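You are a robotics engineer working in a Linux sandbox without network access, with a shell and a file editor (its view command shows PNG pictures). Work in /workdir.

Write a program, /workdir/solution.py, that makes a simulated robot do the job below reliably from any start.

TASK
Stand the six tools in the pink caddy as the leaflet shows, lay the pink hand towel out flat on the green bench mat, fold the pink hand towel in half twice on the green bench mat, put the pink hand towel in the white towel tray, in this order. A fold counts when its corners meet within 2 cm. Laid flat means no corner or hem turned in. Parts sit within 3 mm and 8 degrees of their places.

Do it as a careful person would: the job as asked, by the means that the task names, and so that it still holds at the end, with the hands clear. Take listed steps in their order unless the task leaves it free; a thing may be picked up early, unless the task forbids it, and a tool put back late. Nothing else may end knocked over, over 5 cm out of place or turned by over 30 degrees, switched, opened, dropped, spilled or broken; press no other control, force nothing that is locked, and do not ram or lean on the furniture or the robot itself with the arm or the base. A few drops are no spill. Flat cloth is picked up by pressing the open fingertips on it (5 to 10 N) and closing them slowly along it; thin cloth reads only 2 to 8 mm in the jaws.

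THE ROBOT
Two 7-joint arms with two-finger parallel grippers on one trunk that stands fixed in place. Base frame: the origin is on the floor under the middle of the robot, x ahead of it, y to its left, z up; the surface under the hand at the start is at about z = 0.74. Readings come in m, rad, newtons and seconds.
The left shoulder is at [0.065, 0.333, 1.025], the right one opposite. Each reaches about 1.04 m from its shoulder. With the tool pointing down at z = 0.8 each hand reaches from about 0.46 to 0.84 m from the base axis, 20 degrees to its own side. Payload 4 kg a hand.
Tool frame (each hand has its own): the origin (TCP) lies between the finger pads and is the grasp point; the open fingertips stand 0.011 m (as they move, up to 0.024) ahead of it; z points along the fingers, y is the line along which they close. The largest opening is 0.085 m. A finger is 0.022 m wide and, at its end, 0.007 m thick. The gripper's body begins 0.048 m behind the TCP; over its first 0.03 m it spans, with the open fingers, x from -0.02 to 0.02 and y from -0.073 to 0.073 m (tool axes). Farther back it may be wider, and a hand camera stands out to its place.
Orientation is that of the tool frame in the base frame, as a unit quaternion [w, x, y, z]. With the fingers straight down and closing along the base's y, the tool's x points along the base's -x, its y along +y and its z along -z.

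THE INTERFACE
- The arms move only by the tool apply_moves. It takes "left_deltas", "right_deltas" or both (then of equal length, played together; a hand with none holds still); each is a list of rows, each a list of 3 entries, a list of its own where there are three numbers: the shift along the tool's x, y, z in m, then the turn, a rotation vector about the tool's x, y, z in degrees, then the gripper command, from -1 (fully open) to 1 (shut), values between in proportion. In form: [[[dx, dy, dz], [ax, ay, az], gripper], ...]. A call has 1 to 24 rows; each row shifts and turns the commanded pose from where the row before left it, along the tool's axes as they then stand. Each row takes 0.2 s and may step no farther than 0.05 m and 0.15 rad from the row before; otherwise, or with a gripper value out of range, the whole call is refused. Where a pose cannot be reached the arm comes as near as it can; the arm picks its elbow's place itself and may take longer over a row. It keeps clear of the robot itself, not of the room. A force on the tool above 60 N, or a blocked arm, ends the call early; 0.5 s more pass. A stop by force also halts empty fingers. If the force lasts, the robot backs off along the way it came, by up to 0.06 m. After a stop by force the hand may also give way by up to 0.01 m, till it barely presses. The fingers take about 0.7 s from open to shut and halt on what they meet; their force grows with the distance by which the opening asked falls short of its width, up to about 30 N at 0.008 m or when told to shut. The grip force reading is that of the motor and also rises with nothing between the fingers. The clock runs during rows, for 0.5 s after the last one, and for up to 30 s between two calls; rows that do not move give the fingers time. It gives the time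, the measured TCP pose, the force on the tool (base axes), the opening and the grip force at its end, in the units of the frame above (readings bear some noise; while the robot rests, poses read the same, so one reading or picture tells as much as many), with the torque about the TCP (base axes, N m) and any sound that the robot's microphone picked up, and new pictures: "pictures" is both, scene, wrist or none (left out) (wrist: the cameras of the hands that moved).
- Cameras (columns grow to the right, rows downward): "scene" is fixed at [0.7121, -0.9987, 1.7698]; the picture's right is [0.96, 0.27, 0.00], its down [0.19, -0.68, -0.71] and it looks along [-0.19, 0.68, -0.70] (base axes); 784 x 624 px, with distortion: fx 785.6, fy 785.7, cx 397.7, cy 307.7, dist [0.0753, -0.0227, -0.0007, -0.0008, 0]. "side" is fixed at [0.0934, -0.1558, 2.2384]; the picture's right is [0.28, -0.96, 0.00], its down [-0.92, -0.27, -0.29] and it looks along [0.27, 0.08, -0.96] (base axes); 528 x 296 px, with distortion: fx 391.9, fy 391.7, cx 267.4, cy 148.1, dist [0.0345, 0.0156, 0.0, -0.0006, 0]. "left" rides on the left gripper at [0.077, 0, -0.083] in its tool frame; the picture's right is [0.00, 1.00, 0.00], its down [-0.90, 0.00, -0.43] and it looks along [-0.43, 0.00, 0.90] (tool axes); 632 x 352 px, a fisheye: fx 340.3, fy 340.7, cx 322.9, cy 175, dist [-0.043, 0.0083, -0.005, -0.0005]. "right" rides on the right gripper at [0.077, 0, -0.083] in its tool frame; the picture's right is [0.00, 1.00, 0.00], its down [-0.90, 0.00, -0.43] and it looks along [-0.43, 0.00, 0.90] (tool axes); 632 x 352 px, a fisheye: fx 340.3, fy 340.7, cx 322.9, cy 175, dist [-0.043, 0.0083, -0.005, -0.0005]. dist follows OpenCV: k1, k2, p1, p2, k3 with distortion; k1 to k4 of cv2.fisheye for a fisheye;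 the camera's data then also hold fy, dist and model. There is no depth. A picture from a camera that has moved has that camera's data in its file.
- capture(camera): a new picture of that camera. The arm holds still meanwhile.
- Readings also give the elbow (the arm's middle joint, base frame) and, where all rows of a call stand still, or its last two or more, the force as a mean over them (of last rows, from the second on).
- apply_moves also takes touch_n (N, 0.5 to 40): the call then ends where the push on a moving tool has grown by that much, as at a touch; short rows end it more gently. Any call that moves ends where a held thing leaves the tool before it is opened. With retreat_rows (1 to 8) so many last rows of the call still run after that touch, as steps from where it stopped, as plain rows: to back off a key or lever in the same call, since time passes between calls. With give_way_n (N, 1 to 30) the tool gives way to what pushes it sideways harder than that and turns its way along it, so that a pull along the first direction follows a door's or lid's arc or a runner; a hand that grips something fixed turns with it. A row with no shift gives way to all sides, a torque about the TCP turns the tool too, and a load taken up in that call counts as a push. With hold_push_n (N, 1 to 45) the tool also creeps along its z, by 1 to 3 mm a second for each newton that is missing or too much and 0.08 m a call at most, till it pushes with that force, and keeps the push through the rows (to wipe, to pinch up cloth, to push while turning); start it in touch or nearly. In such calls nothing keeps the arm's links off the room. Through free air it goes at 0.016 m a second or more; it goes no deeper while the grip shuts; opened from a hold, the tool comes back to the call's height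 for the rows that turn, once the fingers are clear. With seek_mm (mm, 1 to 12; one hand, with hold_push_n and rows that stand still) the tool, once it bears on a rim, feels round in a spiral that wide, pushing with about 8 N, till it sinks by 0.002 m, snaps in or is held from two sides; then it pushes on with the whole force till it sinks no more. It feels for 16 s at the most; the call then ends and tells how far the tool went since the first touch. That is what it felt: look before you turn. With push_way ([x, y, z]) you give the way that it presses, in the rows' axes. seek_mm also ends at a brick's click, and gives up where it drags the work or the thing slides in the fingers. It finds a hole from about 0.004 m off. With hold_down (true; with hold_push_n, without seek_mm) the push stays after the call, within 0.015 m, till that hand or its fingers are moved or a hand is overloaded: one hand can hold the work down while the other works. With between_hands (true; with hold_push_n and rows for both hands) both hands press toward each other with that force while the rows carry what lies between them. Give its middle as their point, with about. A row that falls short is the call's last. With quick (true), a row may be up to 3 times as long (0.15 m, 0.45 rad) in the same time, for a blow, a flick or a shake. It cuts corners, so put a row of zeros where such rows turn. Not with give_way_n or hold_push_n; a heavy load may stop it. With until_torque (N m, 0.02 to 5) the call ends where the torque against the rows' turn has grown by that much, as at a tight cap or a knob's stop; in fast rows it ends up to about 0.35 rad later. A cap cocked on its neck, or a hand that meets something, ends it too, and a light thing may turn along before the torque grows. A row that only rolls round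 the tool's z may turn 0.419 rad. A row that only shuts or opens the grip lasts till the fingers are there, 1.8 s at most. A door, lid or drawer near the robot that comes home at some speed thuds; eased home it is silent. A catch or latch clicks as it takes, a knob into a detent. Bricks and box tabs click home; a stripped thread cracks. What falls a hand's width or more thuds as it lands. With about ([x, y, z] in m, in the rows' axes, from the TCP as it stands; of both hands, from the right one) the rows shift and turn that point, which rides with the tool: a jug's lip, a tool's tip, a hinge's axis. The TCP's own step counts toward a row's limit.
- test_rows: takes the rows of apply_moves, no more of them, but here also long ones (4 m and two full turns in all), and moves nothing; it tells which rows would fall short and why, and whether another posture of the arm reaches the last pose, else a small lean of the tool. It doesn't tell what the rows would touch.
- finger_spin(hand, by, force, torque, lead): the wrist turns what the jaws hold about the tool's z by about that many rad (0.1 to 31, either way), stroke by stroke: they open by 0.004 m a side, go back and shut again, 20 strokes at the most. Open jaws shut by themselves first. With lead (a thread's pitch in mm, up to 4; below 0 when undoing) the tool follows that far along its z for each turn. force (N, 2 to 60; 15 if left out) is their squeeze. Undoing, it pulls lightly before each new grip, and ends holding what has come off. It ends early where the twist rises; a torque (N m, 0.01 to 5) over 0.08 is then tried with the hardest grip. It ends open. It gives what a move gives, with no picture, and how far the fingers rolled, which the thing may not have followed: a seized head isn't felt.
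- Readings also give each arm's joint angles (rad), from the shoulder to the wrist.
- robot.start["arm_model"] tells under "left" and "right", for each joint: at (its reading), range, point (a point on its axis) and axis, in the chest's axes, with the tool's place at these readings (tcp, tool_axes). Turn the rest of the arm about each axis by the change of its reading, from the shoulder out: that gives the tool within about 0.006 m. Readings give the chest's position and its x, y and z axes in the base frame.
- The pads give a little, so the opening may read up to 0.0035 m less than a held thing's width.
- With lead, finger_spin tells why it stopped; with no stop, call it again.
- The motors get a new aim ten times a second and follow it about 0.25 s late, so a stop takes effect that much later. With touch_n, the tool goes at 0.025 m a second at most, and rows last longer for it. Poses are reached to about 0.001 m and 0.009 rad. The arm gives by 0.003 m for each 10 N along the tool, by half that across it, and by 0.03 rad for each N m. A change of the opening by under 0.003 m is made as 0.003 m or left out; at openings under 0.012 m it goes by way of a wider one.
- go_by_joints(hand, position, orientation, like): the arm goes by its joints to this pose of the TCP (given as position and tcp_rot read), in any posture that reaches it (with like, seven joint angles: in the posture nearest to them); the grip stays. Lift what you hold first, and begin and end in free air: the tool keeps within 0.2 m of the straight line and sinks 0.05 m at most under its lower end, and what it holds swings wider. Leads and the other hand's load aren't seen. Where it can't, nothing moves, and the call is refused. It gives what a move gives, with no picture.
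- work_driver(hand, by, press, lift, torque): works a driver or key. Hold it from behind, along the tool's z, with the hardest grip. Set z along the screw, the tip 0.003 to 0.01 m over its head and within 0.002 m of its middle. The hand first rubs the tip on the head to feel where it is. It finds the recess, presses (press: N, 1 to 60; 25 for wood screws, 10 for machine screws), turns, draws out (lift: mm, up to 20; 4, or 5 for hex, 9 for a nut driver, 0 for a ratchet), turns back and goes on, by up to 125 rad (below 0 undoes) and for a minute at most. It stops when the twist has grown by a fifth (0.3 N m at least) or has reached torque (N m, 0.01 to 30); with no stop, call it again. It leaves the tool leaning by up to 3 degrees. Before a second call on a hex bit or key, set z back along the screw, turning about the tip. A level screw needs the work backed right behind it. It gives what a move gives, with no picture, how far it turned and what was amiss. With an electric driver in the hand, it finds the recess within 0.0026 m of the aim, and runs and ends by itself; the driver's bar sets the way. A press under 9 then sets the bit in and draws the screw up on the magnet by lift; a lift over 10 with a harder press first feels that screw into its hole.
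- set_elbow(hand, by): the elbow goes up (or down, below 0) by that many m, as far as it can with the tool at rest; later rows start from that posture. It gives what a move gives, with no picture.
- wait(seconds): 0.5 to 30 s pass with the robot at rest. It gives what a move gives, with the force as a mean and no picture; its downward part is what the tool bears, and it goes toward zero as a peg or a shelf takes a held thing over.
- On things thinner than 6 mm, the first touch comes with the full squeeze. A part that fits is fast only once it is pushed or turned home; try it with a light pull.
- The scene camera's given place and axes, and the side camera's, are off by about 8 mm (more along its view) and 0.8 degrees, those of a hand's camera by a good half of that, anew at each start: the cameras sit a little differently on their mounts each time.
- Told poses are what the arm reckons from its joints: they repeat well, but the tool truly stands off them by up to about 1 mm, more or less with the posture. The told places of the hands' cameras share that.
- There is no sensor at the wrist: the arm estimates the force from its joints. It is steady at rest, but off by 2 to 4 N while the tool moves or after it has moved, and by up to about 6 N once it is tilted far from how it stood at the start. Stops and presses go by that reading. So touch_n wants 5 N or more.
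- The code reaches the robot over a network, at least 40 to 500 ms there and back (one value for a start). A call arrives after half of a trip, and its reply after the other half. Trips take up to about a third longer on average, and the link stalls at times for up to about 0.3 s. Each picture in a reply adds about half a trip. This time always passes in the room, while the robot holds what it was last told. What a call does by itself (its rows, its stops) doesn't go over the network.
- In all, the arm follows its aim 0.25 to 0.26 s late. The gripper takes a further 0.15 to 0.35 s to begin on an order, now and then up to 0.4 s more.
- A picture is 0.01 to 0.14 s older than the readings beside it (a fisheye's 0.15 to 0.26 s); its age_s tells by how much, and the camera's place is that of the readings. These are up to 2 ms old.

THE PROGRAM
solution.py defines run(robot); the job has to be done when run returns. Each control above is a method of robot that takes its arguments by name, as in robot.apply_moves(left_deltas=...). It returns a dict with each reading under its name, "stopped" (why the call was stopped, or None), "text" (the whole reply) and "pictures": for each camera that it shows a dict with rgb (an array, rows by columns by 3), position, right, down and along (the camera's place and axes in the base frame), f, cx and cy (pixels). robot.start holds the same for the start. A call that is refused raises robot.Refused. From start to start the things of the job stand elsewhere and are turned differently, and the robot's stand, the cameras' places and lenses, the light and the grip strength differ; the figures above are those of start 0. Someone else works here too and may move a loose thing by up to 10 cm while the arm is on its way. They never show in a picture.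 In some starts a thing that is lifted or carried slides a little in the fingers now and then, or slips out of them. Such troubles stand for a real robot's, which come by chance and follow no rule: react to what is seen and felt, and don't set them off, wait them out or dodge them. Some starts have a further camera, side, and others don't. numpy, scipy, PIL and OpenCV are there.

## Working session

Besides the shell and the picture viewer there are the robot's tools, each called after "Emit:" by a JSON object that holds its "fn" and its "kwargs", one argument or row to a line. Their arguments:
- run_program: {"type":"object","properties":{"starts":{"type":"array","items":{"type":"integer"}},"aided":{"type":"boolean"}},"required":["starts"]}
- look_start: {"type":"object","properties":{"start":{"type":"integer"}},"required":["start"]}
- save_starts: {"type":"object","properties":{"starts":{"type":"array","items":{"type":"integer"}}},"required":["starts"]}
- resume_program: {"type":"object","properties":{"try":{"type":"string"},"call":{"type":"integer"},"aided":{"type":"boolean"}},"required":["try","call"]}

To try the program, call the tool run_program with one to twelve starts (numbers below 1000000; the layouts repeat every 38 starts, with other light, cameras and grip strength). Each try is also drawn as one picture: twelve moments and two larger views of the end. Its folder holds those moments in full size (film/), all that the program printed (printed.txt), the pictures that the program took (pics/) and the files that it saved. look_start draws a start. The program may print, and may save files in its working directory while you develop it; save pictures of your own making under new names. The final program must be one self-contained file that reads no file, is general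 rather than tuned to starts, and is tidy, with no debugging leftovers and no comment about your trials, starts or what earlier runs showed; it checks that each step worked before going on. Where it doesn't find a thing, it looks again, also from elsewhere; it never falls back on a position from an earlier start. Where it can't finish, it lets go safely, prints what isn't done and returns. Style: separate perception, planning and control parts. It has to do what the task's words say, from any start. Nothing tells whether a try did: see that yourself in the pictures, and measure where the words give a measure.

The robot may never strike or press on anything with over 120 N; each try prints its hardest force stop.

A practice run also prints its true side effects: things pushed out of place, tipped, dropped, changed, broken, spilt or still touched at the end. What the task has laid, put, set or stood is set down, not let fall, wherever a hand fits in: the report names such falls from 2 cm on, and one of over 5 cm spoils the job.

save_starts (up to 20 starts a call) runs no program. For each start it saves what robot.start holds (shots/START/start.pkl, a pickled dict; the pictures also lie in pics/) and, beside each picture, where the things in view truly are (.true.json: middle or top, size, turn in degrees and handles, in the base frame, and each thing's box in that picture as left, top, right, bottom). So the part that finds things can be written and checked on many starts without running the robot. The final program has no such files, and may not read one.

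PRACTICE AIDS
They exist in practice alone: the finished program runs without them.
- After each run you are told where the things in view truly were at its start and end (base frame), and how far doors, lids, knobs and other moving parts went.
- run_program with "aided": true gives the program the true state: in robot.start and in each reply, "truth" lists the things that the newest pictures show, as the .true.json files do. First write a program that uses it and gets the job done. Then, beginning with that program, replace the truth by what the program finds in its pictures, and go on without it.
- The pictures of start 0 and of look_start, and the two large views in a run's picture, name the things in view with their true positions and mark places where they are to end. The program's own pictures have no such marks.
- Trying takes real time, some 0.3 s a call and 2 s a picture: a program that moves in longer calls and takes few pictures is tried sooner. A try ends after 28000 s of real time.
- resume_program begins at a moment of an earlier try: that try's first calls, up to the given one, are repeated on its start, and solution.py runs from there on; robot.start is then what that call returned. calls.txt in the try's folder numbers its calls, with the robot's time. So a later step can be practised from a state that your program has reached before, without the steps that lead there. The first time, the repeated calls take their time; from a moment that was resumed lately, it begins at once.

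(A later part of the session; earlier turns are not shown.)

```bash
cd /workdir; ls; wc -l src/*; timeout 120 python3 dev/st.py '068_*'
```

```text
__pycache__
dev
pics
runs
shots
solution.py
src
src_bak_014
src_bak_022
src_bak_043
src_bak_052
src_bak_059
src_bak_062
src_bak_067
src_bak_drape
src_bak_hang
start0
view
   118 src/a_core.py
   259 src/b_model.py
     1 src/b_model0.py
   103 src/c_cam.py
   178 src/c_find.py
   151 src/c_fit.py
   193 src/c_towel.py
   505 src/d_cloth.py
    99 src/d_kin.py
   270 src/d_plan.py
   188 src/e_rig.py
   242 src/e_tools.py
   316 src/e_towel.py
    17 src/f_run.py
  2640 total
117 g16 g16 g16 [the almond oil bottle does not go into its socket] [the almond oil bottle was not found] [the almond oil bottle was not found] [the almond oil bottle was not found] [the almond oil bottle was not found] [the almond oil bottle was not found] [the almond oil bottle was not found]
118 g38 [the dusting brush does not stand in its socket] g18 0.4 |w-3 g4/7 0.92 |w177 g4/4 1.0 |F1 w-2 g8/3 g3/3 0.52 L-3,+8 R+5,+7 |F2 w89 g10 0.28 +8,+2 +5,+4 -8,+10 =18 ^32 <est13> |S4 w82 0.27 +7,+2 +5,+4 -9,+8 =17 ^30 <est12> |L4 w81 g14 0.21 +8,+1 +7,+1 -10,+1 =18 ^61 <notfolded 2> |L4 w-3 g4 0.28 +15,+19 +70,+27 +41,+68 =80 ^48 |w177 g11/10 0.33 |w-3 g8 0.43 |w177 g9/4 0.49 |w-3 g6/4 0.52 |w-3 g6 0.47 |w177 g4/8 0.57 |w-3 g5/7 1.0 |F1 w-2 g7/6 g2/3 0.53 L-2,+15 R-7,+11 |F2 w89 g7 0.28 +14,+2 +14,+9 +0,+0 =17 ^41 <est13> |S4 w82 0.27 +15,+3 +14,+9 +0,+0 =17 ^41 <est13> |L4 w81 [time] [time]
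119 [the dusting brush does not stand in its socket] [the balm stick does not stand in its socket] g30 0.38 |w0 g7/4 0.98 |w180 g4/4 1.0 |F1 w-1 g8/8 g3/3 0.53 L+9,-9 R-4,-8 |F2 w-92 g12 0.27 +8,-4 +13,-3 +0,-11 =15 ^35 <est9> |S4 w86 0.28 +6,-5 +9,-2 -4,-7 =15 ^31 <est10> |L4 w85 g12 0.26 +5,-6 +10,-4 -4,-6 =15 ^42 <est14>
121 [something has been moved] g27 g27 [the dusting brush does not stand in its socket] [the balm stick does not stand in its socket] 0.36 |w0 g7/4 0.94 |w180 g4/4 1.0 |F1 w-1 g3/3 g3/2 0.53 L-4,+7 R+1,+8 |F2 w90 0.53 |F2 w90 g7 0.27 +7,+4 +12,+3 -5,-1 =17 ^33 <est14> |S4 w84 0.28 +7,+5 +12,+3 -6,-1 =18 ^31 <est16> |L4 w84 g15 0.26 +3,+1 +6,-5 -10,-4 =15 ^41 <est15>
126 [something has been moved] [the dusting brush does not stand in its socket] 0.34 |w0 g8/4 0.98 |w180 g4/4 1.0 |F1 w179 g6/8 g3/5 0.5 L-1,-9 R-6,-7 |F2 w89 g7 0.28 +7,-5 +8,-11 -3,-7 =14 ^34 <est11> |S4 w95 0.27 +7,-5 +8,-11 -4,-7 =13 ^33 <est12> |L4 w98 g16 0.26 -1,-10 -2,-10 -17,-9 =19 ^41 <est21> <est21> |L4 w0 g6 0.6 -283,-99 -44,-78 +156,-62 =441 ^35 |w0 g4/7 0.69 |w180 g4/4 0.8 |w0 g4/4 1.0 |F1 w-180 g6/7 g4/4 0.53 L+21,-9 R-4,-8 |F2 w90 g10 0.27 +8,-3 +22,-12 +9,-29 =30 ^37 <est16> |S4 w99 0.27 +8,-3 +21,-13 +6,-27 =28 ^36 <est16> |L4 w98 g16 0.27 -1,-8 +20,-13 +3,-27 =27 ^45 <est17>
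127 g38 [something has been moved] [something has been moved] [the dusting brush does not stand in its socket] g18 0.4 |w-3 g4/8 0.91 |w177 g4/4 1.0 |w-3 g4/4 0.99 |w177 g4/4 1.0 |w-3 g4/4 0.98 |w-3 g5 0.42 |w177 g8/6 0.48 |w177 g11/7 0.45 |w177 g8/4 0.61 |w-3 g8/6 0.47 |w177 g4/2 SLIP 0.52 |w-3 g4 0.61 |w177 g4/6 0.88 |w-3 [time] [time]
129 g28 g43 0.43 |w0 g5/6 0.97 |w180 g4/5 1.0 |F1 w0 g3/3 g3/3 0.51 L-9,+7 R+14,+12 |F2 w89 g10 0.27 +7,+9 +7,+5 -6,+14 =16 ^34 <est14> |S4 w115 0.27 +7,+9 +7,+4 -5,+13 =15 ^32 <est13> |L4 w112 g12 0.25 +2,+5 +4,+1 -12,+7 =17 ^46 <est13>
136 g27 [the dusting brush does not stand in its socket] [the dusting brush cannot be gripped where it is] [the dusting brush cannot be gripped where it is] [the dusting brush cannot be gripped where it is] [the dusting brush cannot be gripped where it is] [the dusting brush cannot be gripped where it is] [the dusting brush cannot be gripped where it is]
137 g30 [the dusting brush does not stand in its socket] 0.37 |w0 g7/7 0.91 |w180 g4/5 1.0 |F1 w-1 g4/7 g2/3 0.51 L-11,+6 R+4,+7 |F2 w91 g12 0.27 +6,+6 +15,+9 -1,+8 =17 ^31 <est14> |S4 w106 0.28 +6,+6 +15,+8 -1,+8 =17 ^30 <est15> |L4 w106 g10 0.26 +5,+3 +16,+5 -2,+3 =18 ^41 <est15>
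138 [the dusting brush does not stand in its socket] g16 0.4 |w0 g4/8 0.77 |w180 g5/6 1.0 |w0 g4/4 1.0 |F1 w0 g3/8 g3/4 0.53 L+5,-9 R-5,-7 |F2 w-91 g7 0.28 +7,-5 +9,-8 -2,-11 =12 ^35 <est11> |S4 w-267 0.27 +9,-5 +13,-9 +1,-13 =15 ^30 <est14> |L4 w100 g14 0.26 +2,-5 +5,-5 -5,-8 =11 ^42 <est9>
140 g38 [the shine block does not stand in its socket] [the dusting brush does not stand in its socket] g16 0.45 |w0 g4/9 0.91 |w180 g4/4 1.0 |F1 w-1 g3/7 g2/3 0.53 L-3,+5 R+1,+7 |F2 w90 g12 0.28 +5,+3 +11,+8 -4,+6 =15 ^31 <est15> |S4 w63 0.28 +4,+3 +9,+7 -7,+4 =16 ^30 <est14> |L4 w62 g9 0.26 +3,+3 +10,+4 -3,+2 =14 ^41 <est10>
141 [the dusting brush does not stand in its socket] g18 0.42 |w0 g5/7 0.91 |w180 g5/5 1.0 |F1 w-1 g4/7 g3/3 0.52 L-1,+4 R+4,+6 |F2 w91 g13 0.27 +4,+0 +16,+6 +0,+6 =17 ^33 <est14> |S4 w76 0.28 +3,+0 +14,+5 -2,+4 =16 ^31 <est13> |L4 w75 g10 0.26 +4,+0 +15,+3 -2,+0 =17 ^38 <est14>
```

```bash
cd /workdir; cat src/e_tools.py
```

```text
# ---------------------------------------------------------------- filling the caddy


class CaddyJob:
    """Stands the tools in the caddy, with the left hand."""

    hand = "left"

    def __init__(self, bench):
        self.bench, self.rig, self.things = bench, bench.rig, bench.things
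        self.seated, self.grip_width, self.opening, self.picked_at, self.gripped = [], 0.0, 0.0, None, None

    # Finding the things

    def places_to_look(self):
        mat = self.things[MAT].p
        return [(mat + [x, y, 0], yaw) for x, y, yaw in
                [(0, 0.33, 180), (-0.1, 0.33, 90), (0.1, 0.33, 150), (-0.1, 0.1, 180), (0, 0.48, 90), (0.05, -0.1, 180)]]

    def find_holders(self):
        """Looks from one place after another till the caddy and the board have each been seen whole."""
        missing, places, yaws = [CADDY, BOARD], self.places_to_look(), [90, 180, 135, 45]
        while missing and places:
            view = self.bench.look_at(self.hand, *places.pop(0), 0.42, 12)
            for shape in list(missing) if view else []:
                pose = find_holder(shape, [view], without(self.things, *TOOLS) | {MAT: self.things[MAT]})
                if pose is None:
                    continue
                self.things[shape] = pose
                if shows_both_ends(view, shape, pose) or not yaws:
                    missing.remove(shape)
                else:
                    places.insert(0, (pose.p, yaws.pop(0)))
        if missing:
            raise Setback(f"the {missing[0].name} was not found")
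        self.things.update({tool: socket(tool, CADDY, self.things[CADDY]) for tool in self.seated})

    def calibrate(self):
        """Finds how the hand's camera sits, from views of the caddy from three sides."""
        for height in (0.25, 0.29):
            views = self.bench.look_round(self.hand, self.things[CADDY].p, (180, 100, 20), height)
            error, poses, fit = calibrate(views, self.things, [CADDY, MAT])
            if len(views) > 1 and fit.share > 0.5:
                self.rig.mount_errors[self.hand] = error
                self.things.update(poses)
                return
            self.find_holders()
        raise Setback("the hand's camera could not be set against the caddy")

    def find_tools(self):
        """Finds the board and all tools that are not yet in the caddy."""
        missing = [tool for tool in TOOLS if tool not in self.seated]
        for tool in missing:
            self.things.pop(tool, None)
        middles = [self.things[BOARD].p, self.things[CADDY].p] + [place for place, _ in self.places_to_look()[:4]]
        for k, middle in enumerate(middles):
            views = self.bench.look_round(self.hand, middle, (20, 100, 180)[::1 if k % 2 == 0 else -1], 0.33)
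            if k == 0:
                board = find_holder(BOARD, views, self.things)
                self.things[BOARD] = self.things[BOARD] if board is None else board
            for tool in list(missing):
                pose = find_tool(tool, views, self.things)
                if pose is not None:
                    self.things[tool] = pose
                    missing.remove(tool)
            if not missing:
                return
        raise Setback(f"the {missing[0].name} was not found")

    def still_there(self, shape, view, exact=True):
        """Checks in the view that a thing has not been moved, and refines its place where the view allows."""
        hand = self.rig.pose(self.hand)
        things = self.things | {tool: hand @ held for tool, held in self.bench.held[self.hand].items()}
        pose, fit = track(shape, self.things[shape], [view], things, leeway=(0.002, 0.002, 0.02))
        if fit.expected < 30:
            return True
        if exact and fit.share > 0.4:
            self.things[shape] = pose
        if shape in TOOLS and likeness(shape, self.things[shape].p[None], pose.R[:, 2], [view])[0] > 0.4:
            return True
        return fit.share > (0.25 if exact else 0.08)

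    # Handling one tool

    def pick(self, tool, grip):
        bench, rig, hand = self.bench, self.rig, self.hand
        goal, width, self.opening = grip.on(tool, self.things[tool]), grip.width(tool), grip.opening(tool)
        view = bench.look_at(hand, self.things[tool].to_world(UP * tool.height / 2), wrap(goal.yaw + 180), 0.27)
        loose = [BOARD] + [shape for shape in TOOLS if shape not in self.seated]
        if view is not None and not all(self.still_there(shape, view, shape is tool) for shape in loose):
            raise Setback("something has been moved")
        goal = grip.on(tool, self.things[tool])
        top = self.things[tool].to_world(tool.wireframe)[:, 2].max()
        above = top + 0.012 - lowest({gripper(self.opening): ORIGIN}, goal)
        rig.set_fingers([hand], self.opening, rest=0)
        bench.travel(hand, rig.arms[hand].within_reach(goal.raised(above)))
        if not self.still_there(tool, rig.look(hand)):
            raise Setback(f"the {tool.name} has been moved")
        goal = grip.on(tool, self.things[tool])
        rig.glide({hand: [rig.arms[hand].within_reach(goal.raised(above)), goal]}, step=0.005, touch_n=9)
        if rig.pose(hand).p[2] - goal.p[2] > 0.003:
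            raise Setback(f"the fingers met something above the {tool.name}")
        rig.set_fingers([hand], max(0.0, width - 0.01), rows=5, rest=2)
        if not width - tool.squash < rig.width(hand) < width + 0.0015 or rig.width(hand) < 0.0005:
            rig.set_fingers([hand], self.opening)
            bench.rise(hand)
            raise Setback(f"the {tool.name} is not rightly between the pads")
        self.picked_at = pose = self.things.pop(tool)
        bench.held[hand][tool] = Pose(rig.pose(hand).p, goal.R).inverse() @ pose.shifted(
            goal.R[:, 1] * (goal.R[:, 1] @ (rig.pose(hand).p - goal.p)))
        self.grip_width, self.gripped = rig.width(hand), bench.held[hand][tool]
        rig.glide({hand: [rig.pose(hand).raised(0.03)]}, step=0.012)

    def look_at_load(self, tool, tipped):
        """Checks that the tool is still in the hand, and finds how it sits there. Gives the view."""
        if self.rig.width(self.hand) < self.grip_width - 0.002:
            raise Setback(f"the {tool.name} has slipped out")
        view = self.rig.look(self.hand)
        self.bench.held[self.hand][tool] = find_held(tool, self.gripped, self.rig.pose(self.hand), view, tipped) or self.gripped
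        return view

    def release(self, tool):
        bench, rig, hand = self.bench, self.rig, self.hand
        self.things[tool] = rig.pose(hand) @ bench.held[hand].pop(tool)
        rig.set_fingers([hand], self.opening, rows=3)
        bench.rise(hand)

    def foot_height(self, tool):
        """How high the held tool's foot is above the floor of the sockets."""
        return (self.rig.pose(self.hand) @ self.bench.held[self.hand][tool]).p[2] - BENCH_Z - CADDY_FLOOR

    def feel_in(self, tool, hand_pose, turn):
        """Lowers the tool into its socket, feeling round where it meets the rim. True once it is down."""
        rig, hand = self.rig, self.hand
        rig.glide({hand: [hand_pose(turn, SOCKET_DEPTH + 0.005), hand_pose(turn, -0.002)]}, step=0.004, touch_n=8)
        for twist in (12, -12, 24, -24) if tool.creased else ():
            if self.foot_height(tool) > SOCKET_DEPTH - 0.005:
                rig.glide({hand: [rig.pose(hand).raised(0.005), hand_pose(turn + twist, SOCKET_DEPTH + 0.004)]})
                rig.glide({hand: [hand_pose(turn + twist, -0.002)]}, step=0.004, touch_n=8)
        if self.foot_height(tool) > SOCKET_DEPTH - 0.005:
            if tool.creased:
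                rig.glide({hand: [rig.pose(hand).raised(0.005), hand_pose(turn, SOCKET_DEPTH + 0.002)]})
            rig.set_fingers([hand], None, rows=4, rest=0, hold_push_n=10, seek_mm=4,
                            push_way=(rig.pose(hand).R.T @ -UP).tolist())
        if 0.003 < self.foot_height(tool) < SOCKET_DEPTH - 0.003:
            rig.glide({hand: [rig.pose(hand).raised(-self.foot_height(tool) - 0.002)]}, step=0.004, touch_n=12)
        return self.foot_height(tool) < 0.012

    def seat(self, tool, turn):
        """Stands the held tool in its socket."""
        bench, rig, hand = self.bench, self.rig, self.hand

        def hand_pose(turn, height):
            return seat_in_caddy(tool, self.things[CADDY], turn).raised(height) @ bench.held[hand][tool].inverse()

        for attempt in range(3):
            bench.travel(hand, bench.around(hand).ascent(hand_pose(turn, SOCKET_DEPTH), bench.load(hand))[-1])
            if not self.still_there(CADDY, self.look_at_load(tool, attempt > 0)):
                self.find_holders()
                continue
            bench.travel(hand, hand_pose(turn, SOCKET_DEPTH + 0.012))
            if self.still_there(CADDY, self.look_at_load(tool, attempt > 0)):
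                if self.feel_in(tool, hand_pose, turn):
                    return self.release(tool)
                rig.glide({hand: [rig.pose(hand).raised(SOCKET_DEPTH + 0.012 - self.foot_height(tool))]}, step=0.01)
        raise Setback(f"the {tool.name} does not go into its socket")

    def set_down(self, tool, rest):
        """Sets the held tool down on the bench."""
        bench, rig, hand = self.bench, self.rig, self.hand
        goal = rest @ bench.held[hand][tool].inverse()
        bench.travel(hand, goal.raised(0.035))
        rig.glide({hand: [goal.raised(-0.003)]}, step=0.003, touch_n=6)
        self.release(tool)

    def is_seated(self, tool):
        return np.linalg.norm(self.things[tool].p - socket(tool, CADDY, self.things[CADDY]).p) < 0.004

    def confirm_seated(self, tool):
        """Looks whether the tool stands on the floor of its socket."""
        self.rig.set_fingers([self.hand], FULL_OPENING, rest=2)
        self.things[tool] = socket(tool, CADDY, self.things[CADDY])
        if not self.still_there(tool, self.rig.look(self.hand)) or not self.is_seated(tool):
            raise Setback(f"the {tool.name} does not stand in its socket")

    def move_on(self, tool, tried):
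        """Takes the tool to its socket, or to a place from which it can go there."""
        around = self.bench.around(self.hand, tool)
        plan = plan_seating(around, tool, self.things[tool], tried) or plan_seating(around, tool, self.things[tool])
        if plan is None:
            relay = plan_relay(around, tool, self.things[tool])
            if relay is None:
                raise Setback(f"the {tool.name} cannot be gripped where it is")
            self.pick(tool, relay[0])
            self.set_down(tool, relay[1])
        else:
            tried.append(plan)
            self.pick(tool, plan[0])
            self.seat(tool, plan[1])
            self.confirm_seated(tool)

    def stand(self, tool):
        tried, trouble = [], None
        for _ in range(7):
            try:
                if trouble:
                    self.start_afresh()
                    trouble = None
                if not self.is_seated(tool):
                    self.move_on(tool, tried)
                if self.is_seated(tool):
                    return self.seated.append(tool)
            except Setback as setback:
                trouble = setback
        raise trouble or Setback(f"the {tool.name} did not get to its socket")

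    def put_back(self):
        """Sets what is still in the hand down where it came from."""
        held = self.bench.held[self.hand]
        if not self.rig.grips(self.hand):
            held.clear()
        for tool in list(held):
            self.set_down(tool, self.picked_at)

    def start_afresh(self):
        self.put_back()
        self.bench.rise(self.hand)
        self.find_holders()
        self.find_tools()

    def undone(self):
        return [f"standing the {tool.name} in the caddy" for tool in TOOLS if tool not in self.seated]

    def run(self):
        self.bench.park(other(self.hand))
        self.find_holders()
        self.calibrate()
        self.find_tools()
        for tool in TOOLS:
            self.stand(tool)
```

```bash
cd /workdir; cat src/a_core.py src/b_model.py src/e_rig.py
```

```text
"""Fills the manicure caddy, then spreads the hand towel, folds it twice and puts it in the tray.

The file has four parts: models of the things, perception (pictures to poses), planning (poses to
grasps and arm postures) and control (moves, and the checked steps of the job).
"""
import contextlib
import functools
import itertools
import math
from dataclasses import dataclass, field

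import cv2
import numpy as np
from scipy import ndimage
from scipy.optimize import least_squares
from scipy.spatial.transform import Rotation

# ======================================================================================
# Geometry
# ======================================================================================

HANDS = ("left", "right")
UP = np.array([0.0, 0.0, 1.0])
TOOL_DOWN = np.diag([-1.0, 1.0, -1.0])


def turning(vector):
    """The rotation matrix of a rotation vector."""
    return cv2.Rodrigues(np.array(vector, float))[0]


def rot(axis, degrees):
    """Rotation matrix about 'x', 'y', 'z' or a vector."""
    return turning((np.eye(3)["xyz".index(axis)] if isinstance(axis, str) else unit(axis)) * math.radians(degrees))


def unit(v):
    v = np.asarray(v, float)
    return v / (np.linalg.norm(v, axis=-1, keepdims=True) + 1e-12)


def at_height(xy, z):
    xy = np.asarray(xy, float)[..., :2]
    return np.concatenate([xy, np.full(xy.shape[:-1] + (1,), z)], axis=-1)


def heading(v):
    return math.degrees(math.atan2(v[1], v[0]))


def direction(degrees):
    return np.array([math.cos(math.radians(degrees)), math.sin(math.radians(degrees))])


def wrap(degrees, period=360.0):
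    return (degrees + period / 2) % period - period / 2


def hand_axes(yaw, pitch=0.0):
    """Fingers down, turned by yaw; a pitch above 0 points them toward the camera's side."""
    return rot("z", yaw) @ TOOL_DOWN @ rot("y", pitch)


class Pose:
    """A rigid placement: position p and axes R."""

    def __init__(self, p, R=None):
        self.p = np.array(p, float)
        self.R = np.eye(3) if R is None else np.array(R, float)

    def __matmul__(self, other):
        return Pose(self.p + self.R @ other.p, self.R @ other.R)

    def inverse(self):
        return Pose(-self.R.T @ self.p, self.R.T)

    def to_world(self, points):
        return np.asarray(points, float) @ self.R.T + self.p

    def to_local(self, points):
        return (np.asarray(points, float) - self.p) @ self.R

    def shifted(self, by):
        return Pose(self.p + by, self.R)

    def raised(self, by):
        return self.shifted(UP * by)

    def nudged(self, twist):
        """Shifted by twist[:3] and turned by twist[3:], both along its own axes."""
        return self @ Pose(twist[:3], turning(twist[3:]))

    def turn_to(self, other):
        return cv2.Rodrigues(self.R.T @ other.R)[0].ravel()

    def toward(self, other, share):
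        return Pose(self.p + (other.p - self.p) * share, self.R @ turning(self.turn_to(other) * share))

    @property
    def yaw(self):
        return heading(self.R[:, 0])


def upright(xy, z, yaw):
    return Pose(at_height(xy, z), rot("z", yaw))


class Setback(Exception):
    """A step did not work out."""


class GivenUp(Setback):
    """A step has failed too often to be tried again."""


class NoWay(Setback):
    """A hand cannot get to a place; it has not moved."""



# ======================================================================================
# Models: the sizes and colours of the robot and of the things
# ======================================================================================

UPPER_ARM, FOREARM, TCP_TO_WRIST = 0.4208, 0.3144, 0.3095
FULL_OPENING = 0.085
CAMERA_ON_HAND = np.array([0.077, 0.0, -0.083])
BENCH_Z = 0.74
TOWEL_LENGTH, TOWEL_WIDTH, CLOTH, FOLD_TOLERANCE = 0.357, 0.278, 0.003, 0.02
BOARD_FLOOR, CADDY_FLOOR, TRAY_FLOOR, SOCKET_DEPTH = 0.004, 0.012, 0.004, 0.028

# Ranges of hue (degrees), saturation and lightness (1 for the grey bench top).
COLOURS = {
    "mat": ((136, 172), (0.14, 0.6), (0.15, 1.7)),
    "towel": ((-36, -7), (0.25, 1.1), (0.1, 2.0)),
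    "washed-out towel": ((-62, -22), (0.1, 0.34), (0.9, 2.0)),
    "caddy": ((-5, 20), (0.12, 0.42), (0.4, 2.2)),
    "wood": ((29, 46), (0.24, 0.64), (0.35, 1.8)),
    "amber": ((34.5, 52), (0.63, 1.1), (0.25, 1.9)),
    "orange": ((16, 33.5), (0.6, 1.1), (0.25, 1.9)),
    "purple": ((-102, -50), (0.28, 1.1), (0.05, 2.2)),
    "green": ((56, 128), (0.42, 1.1), (0.1, 1.0)),
    "teal": ((52, 178), (0.14, 0.75), (0.1, 0.9)),
    "glass": ((60, 205), (0.04, 0.16), (0.5, 2.0)),
    "bristle": ((-4, 29), (0.11, 0.55), (0.3, 1.8)),
    "black": (None, (-1.0, 1.1), (-1.0, 0.33)),
    "white": (None, (-1.0, 0.23), (0.55, 2.5)),
}


def ellipse(a, b, count=20):
    t = np.arange(count) * 2 * math.pi / count
    return np.c_[a * np.cos(t), b * np.sin(t)]


def circle(diameter):
    return ellipse(diameter / 2, diameter / 2)


def rounded_box(length, width, radius, count=4):
    corners = []
    for k, signs in enumerate([(1, 1), (-1, 1), (-1, -1), (1, -1)]):
        centre = np.array(signs) * [length / 2 - radius, width / 2 - radius]
        corners += [centre + radius * direction(90 * k + t) for t in np.linspace(0, 90, count)]
    return np.array(corners)


def box(length, width):
    return np.array([(1, 1), (-1, 1), (-1, -1), (1, -1)]) * [length / 2, width / 2]


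def hexagon(across_flats):
    return np.array([across_flats / math.sqrt(3) * direction(30 + 60 * k) for k in range(6)])


def triangle(to_side, to_tip):
    """An even triangle with cut tips; one tip points along +y."""
    half = (2 * to_side - to_tip) / math.sqrt(3)
    return np.array([to_tip * direction(t) + side * half * direction(t + 90)
                     for t in (90, 210, 330) for side in (-1, 1)])


def points_along(starts, ends, spacing):
    """Evenly spread points on straight edges, and the edges' directions there."""
    counts = np.maximum(1, np.round(np.linalg.norm(ends - starts, axis=1) / spacing)).astype(int)
    edge = np.repeat(np.arange(len(counts)), counts)
    share = (np.arange(len(edge)) - np.repeat(np.cumsum(counts) - counts, counts) + 0.5) / counts[edge]
    return starts[edge] + share[:, None] * (ends - starts)[edge], unit(ends - starts)[edge]


class Solid:
    """A convex piece of one colour: a section raised from z0 to z1, at the top scaled and shifted."""

    def __init__(self, colour, section, z0, z1, taper=1.0, lean=(0.0, 0.0)):
        self.colour, self.section, self.z0, self.z1 = colour, section, z0, z1
        low, high = at_height(section, z0), at_height(section * taper + lean, z1)
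        n = len(section)
        side = unit(np.cross(np.roll(low, -1, axis=0) - low, high - low))
        self.normals = np.vstack([side, -UP, UP])
        self.offsets = np.r_[(side * low).sum(axis=1), -z0, z1]
        self.corners = np.r_[low, high]
        self.centre = self.corners.mean(axis=0)
        index = np.arange(n)
        self.starts = np.r_[low, high, low]
        self.ends = np.r_[np.roll(low, -1, axis=0), np.roll(high, -1, axis=0), high]
        self.faces = np.c_[np.r_[index, index, index], np.r_[[n] * n, [n + 1] * n, np.roll(index, 1)]]

    def outline(self, eye, spacing):
        """Points and directions along the edges that bound the piece as seen from the eye."""
        facing = self.normals @ eye > self.offsets
        edges = facing[self.faces[:, 0]] != facing[self.faces[:, 1]]
        return points_along(self.starts[edges], self.ends[edges], spacing)

    def creases(self, eye, spacing):
        """Points and directions along the edges between two sides that are both turned to the eye."""
        facing = self.normals @ unit((eye - self.centre) * [1, 1, 0]) > 0.35
        edges = facing[self.faces].all(axis=1)
        return points_along(self.starts[edges], self.ends[edges], spacing)

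    def hides(self, eye, points, swell=0.0):
        """Which of the points have the piece between them and the eye."""
        start = self.normals @ eye - self.offsets - swell
        rate = (points - eye) @ self.normals.T
        with np.errstate(divide="ignore", invalid="ignore"):
            t = -start / rate
        enter = np.where(rate < 0, t, -np.inf).max(axis=-1)
        leave = np.where(rate >= 0, t, np.inf).min(axis=-1)
        return (enter < leave) & (enter < 1) & (leave > 0)

    def gaps(self, points):
        """How far each point is outside the piece, at the least; below 0 inside."""
        return (points @ self.normals.T - self.offsets).max(axis=-1)


def block(x, y, z, lean=(0.0, 0.0)):
    """A box between the given pairs of bounds."""
    return Solid(None, box(np.ptp(x), np.ptp(y)) + [np.mean(x), np.mean(y)], min(z), max(z), lean=lean)


@dataclass(eq=False)
class Shape:
    """A thing in its own frame: the origin under its middle, z up."""
    name: str
    solids: list
    holes: list = field(default_factory=list)
    spacing: float = 0.002

    @property
    def height(self):
        return max(solid.z1 for solid in self.solids)

    @property
    def footprint(self):
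        return self.solids[0].section

    def wireframe(self):
        """Points on all edges, one for each small cell of space that they pass."""
        points = np.vstack([np.r_[solid.corners, points_along(solid.starts, solid.ends, 0.008)[0]]
                            for solid in self.solids])
        return points[np.unique(np.round(points / 0.005), axis=0, return_index=True)[1]]

    def extent(self):
        return np.linalg.norm(self.wireframe, axis=1).max()

    def gaps(self, points):
        return np.min([solid.gaps(points) for solid in self.solids], axis=0)

    def hides(self, eye, points, swell=0.0):
        return np.any([solid.hides(eye, points, swell) for solid in self.solids], axis=0)


@dataclass(eq=False)
class Tool(Shape):
    """A tool, with its sockets and how it is gripped.

    It looks the same again after a turn by its symmetry. Flats are the turns of the hand against
    it at which the pads meet faces; at the turn lying_flat they close level when it lies on its
    side. The fingertips come down to grip_height above its foot, or when it lies to lying_height,
    and it gives by up to squash. Creased is a piece whose sides show different shades.
    """
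    hole: np.ndarray = None
    in_caddy: float = 0.0
    in_board: float = 0.0
    symmetry: int = 360
    flats: tuple = (0,)
    lying_flat: int = 0
    grip_height: float = 0.0
    lying_height: float = None
    squash: float = 0.0037
    creased: Solid = None


ROUND = 30
PEN_SECTION = triangle(0.0055, 0.0101)
BRUSH_HANDLE = Solid("black", hexagon(0.018), 0, 0.058)

# In the order of the leaflet's steps.
TOOLS = [
    Tool("almond oil bottle",
         [Solid("amber", circle(0.026), 0, 0.042), Solid("amber", circle(0.026), 0.042, 0.047, 0.7),
          Solid("amber", circle(0.016), 0.047, 0.08)],
         hole=circle(0.0272), in_caddy=-0.095, in_board=0.0205, symmetry=ROUND, flats=tuple(range(0, 180, ROUND)),
         grip_height=0.051),
    Tool("shine block", [Solid("purple", box(0.024, 0.024), 0, 0.09)],
         hole=box(0.0252, 0.0252), in_caddy=-0.055, in_board=0.1015, symmetry=90, flats=(0, 90),
         grip_height=0.054, squash=0.008),
    Tool("dusting brush",
         [BRUSH_HANDLE, Solid("amber", circle(0.017), 0.058, 0.068),
          Solid("bristle", circle(0.016), 0.068, 0.087, 1.75), Solid("bristle", circle(0.028), 0.087, 0.098, 0.7)],
         hole=hexagon(0.0192), in_caddy=0.0175, in_board=-0.103, symmetry=60, flats=tuple(range(0, 180, 30)),
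         lying_flat=30, grip_height=0.07, lying_height=0.031, creased=BRUSH_HANDLE),
    Tool("glass nail file",
         [Solid("teal", box(0.016, 0.004), 0, 0.048), Solid("glass", box(0.016, 0.004), 0.048, 0.124)],
         hole=box(0.0172, 0.0052), in_caddy=-0.0175, in_board=0.0615, symmetry=180, lying_flat=90, grip_height=0.07),
    Tool("balm stick",
         [Solid("green", ellipse(0.013, 0.008), 0, 0.046), Solid("white", ellipse(0.013, 0.008), 0.046, 0.074)],
         hole=ellipse(0.0136, 0.0086), in_caddy=0.095, in_board=-0.0605, symmetry=180, lying_flat=90,
         grip_height=0.043),
    Tool("corrector pen", [Solid("orange", PEN_SECTION, 0, 0.078), Solid("white", PEN_SECTION, 0.078, 0.112)],
         hole=triangle(0.0061, 0.0107), in_caddy=0.055, in_board=-0.02, symmetry=120, flats=(0, 60, 120),
         lying_flat=90, grip_height=0.062),
]
CADDY = Shape("caddy", [Solid("caddy", rounded_box(0.24, 0.07, 0.011), 0, 0.04)],
              [at_height(tool.hole + [tool.in_caddy, 0], 0.039) for tool in TOOLS], 0.005)
BOARD = Shape("parts board", [Solid("wood", rounded_box(0.246, 0.08, 0.008), 0, 0.024)],
              [at_height(tool.hole + [tool.in_board, 0], 0.0235) for tool in TOOLS], 0.005)
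MAT = Shape("bench mat", [Solid("mat", rounded_box(0.42, 0.40, 0.02), -0.001, 0)], spacing=0.008)
TRAY = Shape("towel tray", [Solid("white", rounded_box(0.215, 0.265, 0.02), -0.002, -0.001)]
             + [block((side * 0.0975, side * 0.1075), (-0.128, 0.128), (0, 0.03)) for side in (-1, 1)]
             + [block((-0.103, 0.103), (side * 0.1225, side * 0.1325), (0, 0.03)) for side in (-1, 1)])

# The fixed furniture, and the space in which the leaflet may stand, in the mat's frame.
BENCH_FRONT = -0.238
FURNITURE = Shape("furniture", [block((-1.0, 1.0), (0.62, 0.7), (-0.7, 1.5)),
                                block((0.245, 0.6), (-0.7, 0.7), (0.62, 1.5))])
LEAFLET_SPACE = Shape("leaflet", [block((0.175, 0.4), (-0.28, 0.36), (0, 0.27), lean=(0.1, 0))])
ROBOT_STAND = Shape("stand", [block((-0.3, 0.14), (-0.6, 0.6), (0.5, 0.875))])


def socket(tool, holder, holder_pose):
    """Where the tool stands in the caddy or in the board."""
    return holder_pose @ Pose([tool.in_caddy, 0, CADDY_FLOOR] if holder is CADDY else [tool.in_board, 0, BOARD_FLOOR])


def lying(tool, foot_xy, bearing):
    """The tool on its side on the bench, its top toward the bearing."""
    R = rot("z", bearing) @ rot("y", 90) @ rot("z", -tool.lying_flat)
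    return Pose(at_height(foot_xy, BENCH_Z - (tool.solids[0].corners @ R[2]).min()), R)


def fingertip_reach(opening):
    """How far the fingertips stand ahead of the TCP."""
    return 0.024 - 0.013 * (opening / FULL_OPENING) ** 2.4


def gripper(opening):
    return gripper_opened_by(round(max(opening, 0.0) * 1000))


@functools.cache
def gripper_opened_by(millimetres):
    """Fingers, their links, body, wrist and camera, in the tool frame."""
    half, tip = millimetres / 2000, fingertip_reach(millimetres / 1000)
    solids = []
    for side in (-1, 1):
        solids += [block((-0.011, 0.011), (side * half, side * (half + 0.008)), (tip - 0.018, tip)),
                   block((-0.011, 0.011), (side * half, side * (half + 0.015)), (tip - 0.04, tip - 0.018)),
                   block((-0.02, 0.02), (side * (half + 0.004), side * (half + 0.03)), (-0.048, tip - 0.04))]
    span = min(0.073, half + 0.052)
    return Shape("gripper", solids + [
        block((-0.02, 0.02), (-span, span), (-0.11, -0.048)),
        Solid(None, ellipse(0.046, 0.046, 8), -0.24, -0.078),
        block((-0.055, 0), (-0.017, 0.017), (-0.125, -0.082)),
        block((0.04, 0.102), (-0.015, 0.015), (-0.125, -0.075)),
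        block((0.03, 0.082), (-0.047, 0.047), (-0.175, -0.13))])


# ======================================================================================
# Control
# ======================================================================================


class Rig:
    """The robot's readings, moves and cameras."""

    def __init__(self, robot):
        self.robot, self.readings = robot, robot.start
        self.arms = {hand: ArmModel(robot.start, hand) for hand in HANDS}
        self.opening = {hand: self.width(hand) if self.width(hand) > 0.03 else 0.0 for hand in HANDS}
        self.aims = {hand: self.pose(hand) for hand in HANDS}
        self.mount_errors, self.greys = {}, {}

    def pose(self, hand):
        w, x, y, z = self.readings[f"{hand}_tcp_rot"]
        return Pose(self.readings[f"{hand}_position"], Rotation.from_quat([x, y, z, w]).as_matrix())

    def joints(self, hand):
        return np.array(self.readings[f"{hand}_joint angles"])

    def width(self, hand):
        return self.readings[f"{hand}_gripper_width"]

    def grips(self, hand):
        return self.readings[f"{hand}_finger_force"] > 4 and self.width(hand) > 0.0004

    def has_slipped(self):
        """Whether the last call ended because something slid from the fingers."""
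        return "left the" in (self.readings["stopped"] or "")

    def view(self, camera, picture):
        view = View(picture, self.mount_errors.get(camera), self.greys.get(camera))
        self.greys.setdefault(camera, view.grey)
        if camera in HANDS:
            fingers = gripper(self.width(camera)).solids[:6]
            view.blank_out(fingers, self.pose(camera), 3 if camera in self.mount_errors else 16)
        return view

    def look(self, camera):
        return self.view(camera, self.robot.capture(camera=camera)["pictures"][camera])

    def call(self, control, **arguments):
        """Runs one of the robot's controls. True if it ran to its end."""
        try:
            self.readings = getattr(self.robot, control)(**arguments)
        except self.robot.Refused as refusal:
            raise Setback(f"a move was refused: {refusal}")
        for hand, aim in self.aims.items():
            now = self.pose(hand)
            if self.readings["stopped"] or np.linalg.norm(aim.p - now.p) + 0.1 * np.linalg.norm(aim.turn_to(now)) > 0.004:
                self.aims[hand] = now
        return not self.readings["stopped"]

    def glide(self, paths, opening=None, step=0.035, rows=1, rest=0, **guards):
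        """Moves the hands straight from pose to pose, the fingers going evenly to the opening.

        Each stretch takes at least so many rows; rest rows follow. True if nothing stopped it.
        """
        trail = {hand: [self.aims[hand]] for hand in paths}
        for goals in zip(*paths.values()):
            starts = [trail[hand][-1] for hand in paths]
            count = max([rows] + [steps_between(a, b, step, 0.14) for a, b in zip(starts, goals)])
            for hand, a, b in zip(paths, starts, goals):
                trail[hand] += [a.toward(b, (k + 1) / count) for k in range(count)]
        widths = {}
        for hand, poses in trail.items():
            last = self.opening[hand] if opening is None else opening
            widths[hand] = np.r_[np.linspace(self.opening[hand], last, len(poses)), [last] * rest]
            poses += poses[-1:] * rest
        return all(self.play({hand: (trail[hand][k:k + 25], widths[hand][k + 1:k + 25]) for hand in paths}, **guards)
                   for k in range(0, len(poses) - 1, 24))

    def play(self, moves, **guards):
        """One call of apply_moves: for each hand its poses, and the openings from the second pose on."""
        rows = {}
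        for hand, (poses, widths) in moves.items():
            grips = np.clip(1 - 2 * widths / FULL_OPENING, -1, 1).tolist()
            rows[f"{hand}_deltas"] = [[a.to_local(b.p).tolist(), np.degrees(a.turn_to(b)).tolist(), grip]
                                      for a, b, grip in zip(poses, poses[1:], grips)]
            self.aims[hand], self.opening[hand] = poses[-1], widths[-1]
        return self.call("apply_moves", **rows, **guards)

    def set_fingers(self, hands, opening, rows=1, rest=1, **guards):
        return self.glide({hand: [self.aims[hand]] for hand in hands}, opening, rows=rows, rest=rest, **guards)

    def swing(self, hand, pose, posture):
        x, y, z, w = Rotation.from_matrix(pose.R).as_quat().tolist()
        self.aims[hand] = pose
        return self.call("go_by_joints", hand=hand, position=pose.p.tolist(), orientation=[w, x, y, z],
                         like=posture.tolist())


def other(hand):
    return HANDS[1 - HANDS.index(hand)]


class Bench:
    """What is known of the things on the bench, and moves that keep clear of them."""

    def __init__(self, rig):
        self.rig, self.things, self.held = rig, {}, {hand: {} for hand in HANDS}

    def around(self, hand, *ignored):
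        things = {shape: pose for shape, pose in self.things.items() if shape not in ignored}
        return Surroundings(self.rig.arms[hand], things, self.rig.arms[other(hand)], self.rig.joints(other(hand)))

    def load(self, hand):
        return {gripper(max(self.rig.opening[hand], self.rig.width(hand))): ORIGIN, **self.held[hand]}

    def travel(self, hand, goal):
        """Takes the hand to a pose by way of the free air above the things."""
        rig = self.rig
        routes = plan_journey(self.around(hand), rig.pose(hand), rig.joints(hand), goal, self.load(hand))
        if routes is None:
            raise NoWay(f"the {hand} hand has no clear way")
        for route in routes:
            if route.straight:
                arrived = rig.glide({hand: route.up + [route.over] + route.down})
            else:
                arrived = ((not route.up or rig.glide({hand: route.up})) and rig.swing(hand, route.over, route.posture)
                           and (not route.down or rig.glide({hand: route.down})))
            if not arrived:
                break
        if np.linalg.norm(rig.pose(hand).p - goal.p) > 0.01:
            raise Setback(f"the {hand} hand was stopped on its way")

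    def rise(self, hand):
        way = self.around(hand).ascent(self.rig.pose(hand), self.load(hand))
        if way:
            self.rig.glide({hand: way})

    def look_at(self, hand, target, yaw, height, pitch=0.0):
        """A view of the target, or None where the hand cannot get to such a place."""
        pose = plan_look(self.around(hand), target, yaw, height, pitch)
        if pose is None:
            return None
        if not self.held[hand] and self.rig.opening[hand] < FULL_OPENING:
            self.rise(hand)
            self.rig.set_fingers([hand], FULL_OPENING, rest=0)
        try:
            self.travel(hand, pose)
        except NoWay:
            return None
        return self.rig.look(hand)

    def look_round(self, hand, target, yaws, height):
        views = [self.look_at(hand, target, yaw, height) for yaw in yaws]
        return [view for view in views if view is not None]

    def park(self, hand):
        """Takes the hand up and to its own side."""
        side = 1 if hand == "left" else -1
        for x, y in itertools.product((-0.08, 0.0, 0.08), (0.33, 0.25)):
            pose = Pose(self.things[MAT].p + [x, side * y, 0.3], hand_axes(180, 10))
            pose = self.rig.arms[hand].within_reach(pose)
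            if np.linalg.norm(self.rig.pose(hand).p - pose.p) < 0.005:
                return
            if self.rig.arms[hand].posture(pose) is not None:
                return self.travel(hand, pose)

    def search(self, hand, finder, targets, what):
        """Looks from one place after another till the finder finds its thing in the view."""
        for target, yaw in targets:
            view = self.look_at(hand, target, yaw, 0.42, 12)
            found = None if view is None else finder(view)
            if found is not None:
                return found
        raise Setback(f"the {what} was not found")

    def find_mat(self):
        """Finds the mat, which also places the furniture, and the towel that lies on it."""
        rig = self.rig
        views = [rig.view(camera, picture) for camera, picture in rig.robot.start["pictures"].items()]
        mat = find_mat(views)
        for hand in HANDS if mat is None else ():
            rig.glide({hand: [rig.pose(hand).raised(0.06) @ Pose(np.zeros(3), rot("y", 15))]})
            views += [rig.look(hand), rig.look("scene")]
            mat = find_mat(views)
        if mat is None:
            raise Setback("the mat was not found")
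        self.things[MAT] = mat
        outline = towel_outline(views, mat, BENCH_Z + 0.015)
        if outline is not None:
            self.things.update([heap_of(outline)])
```

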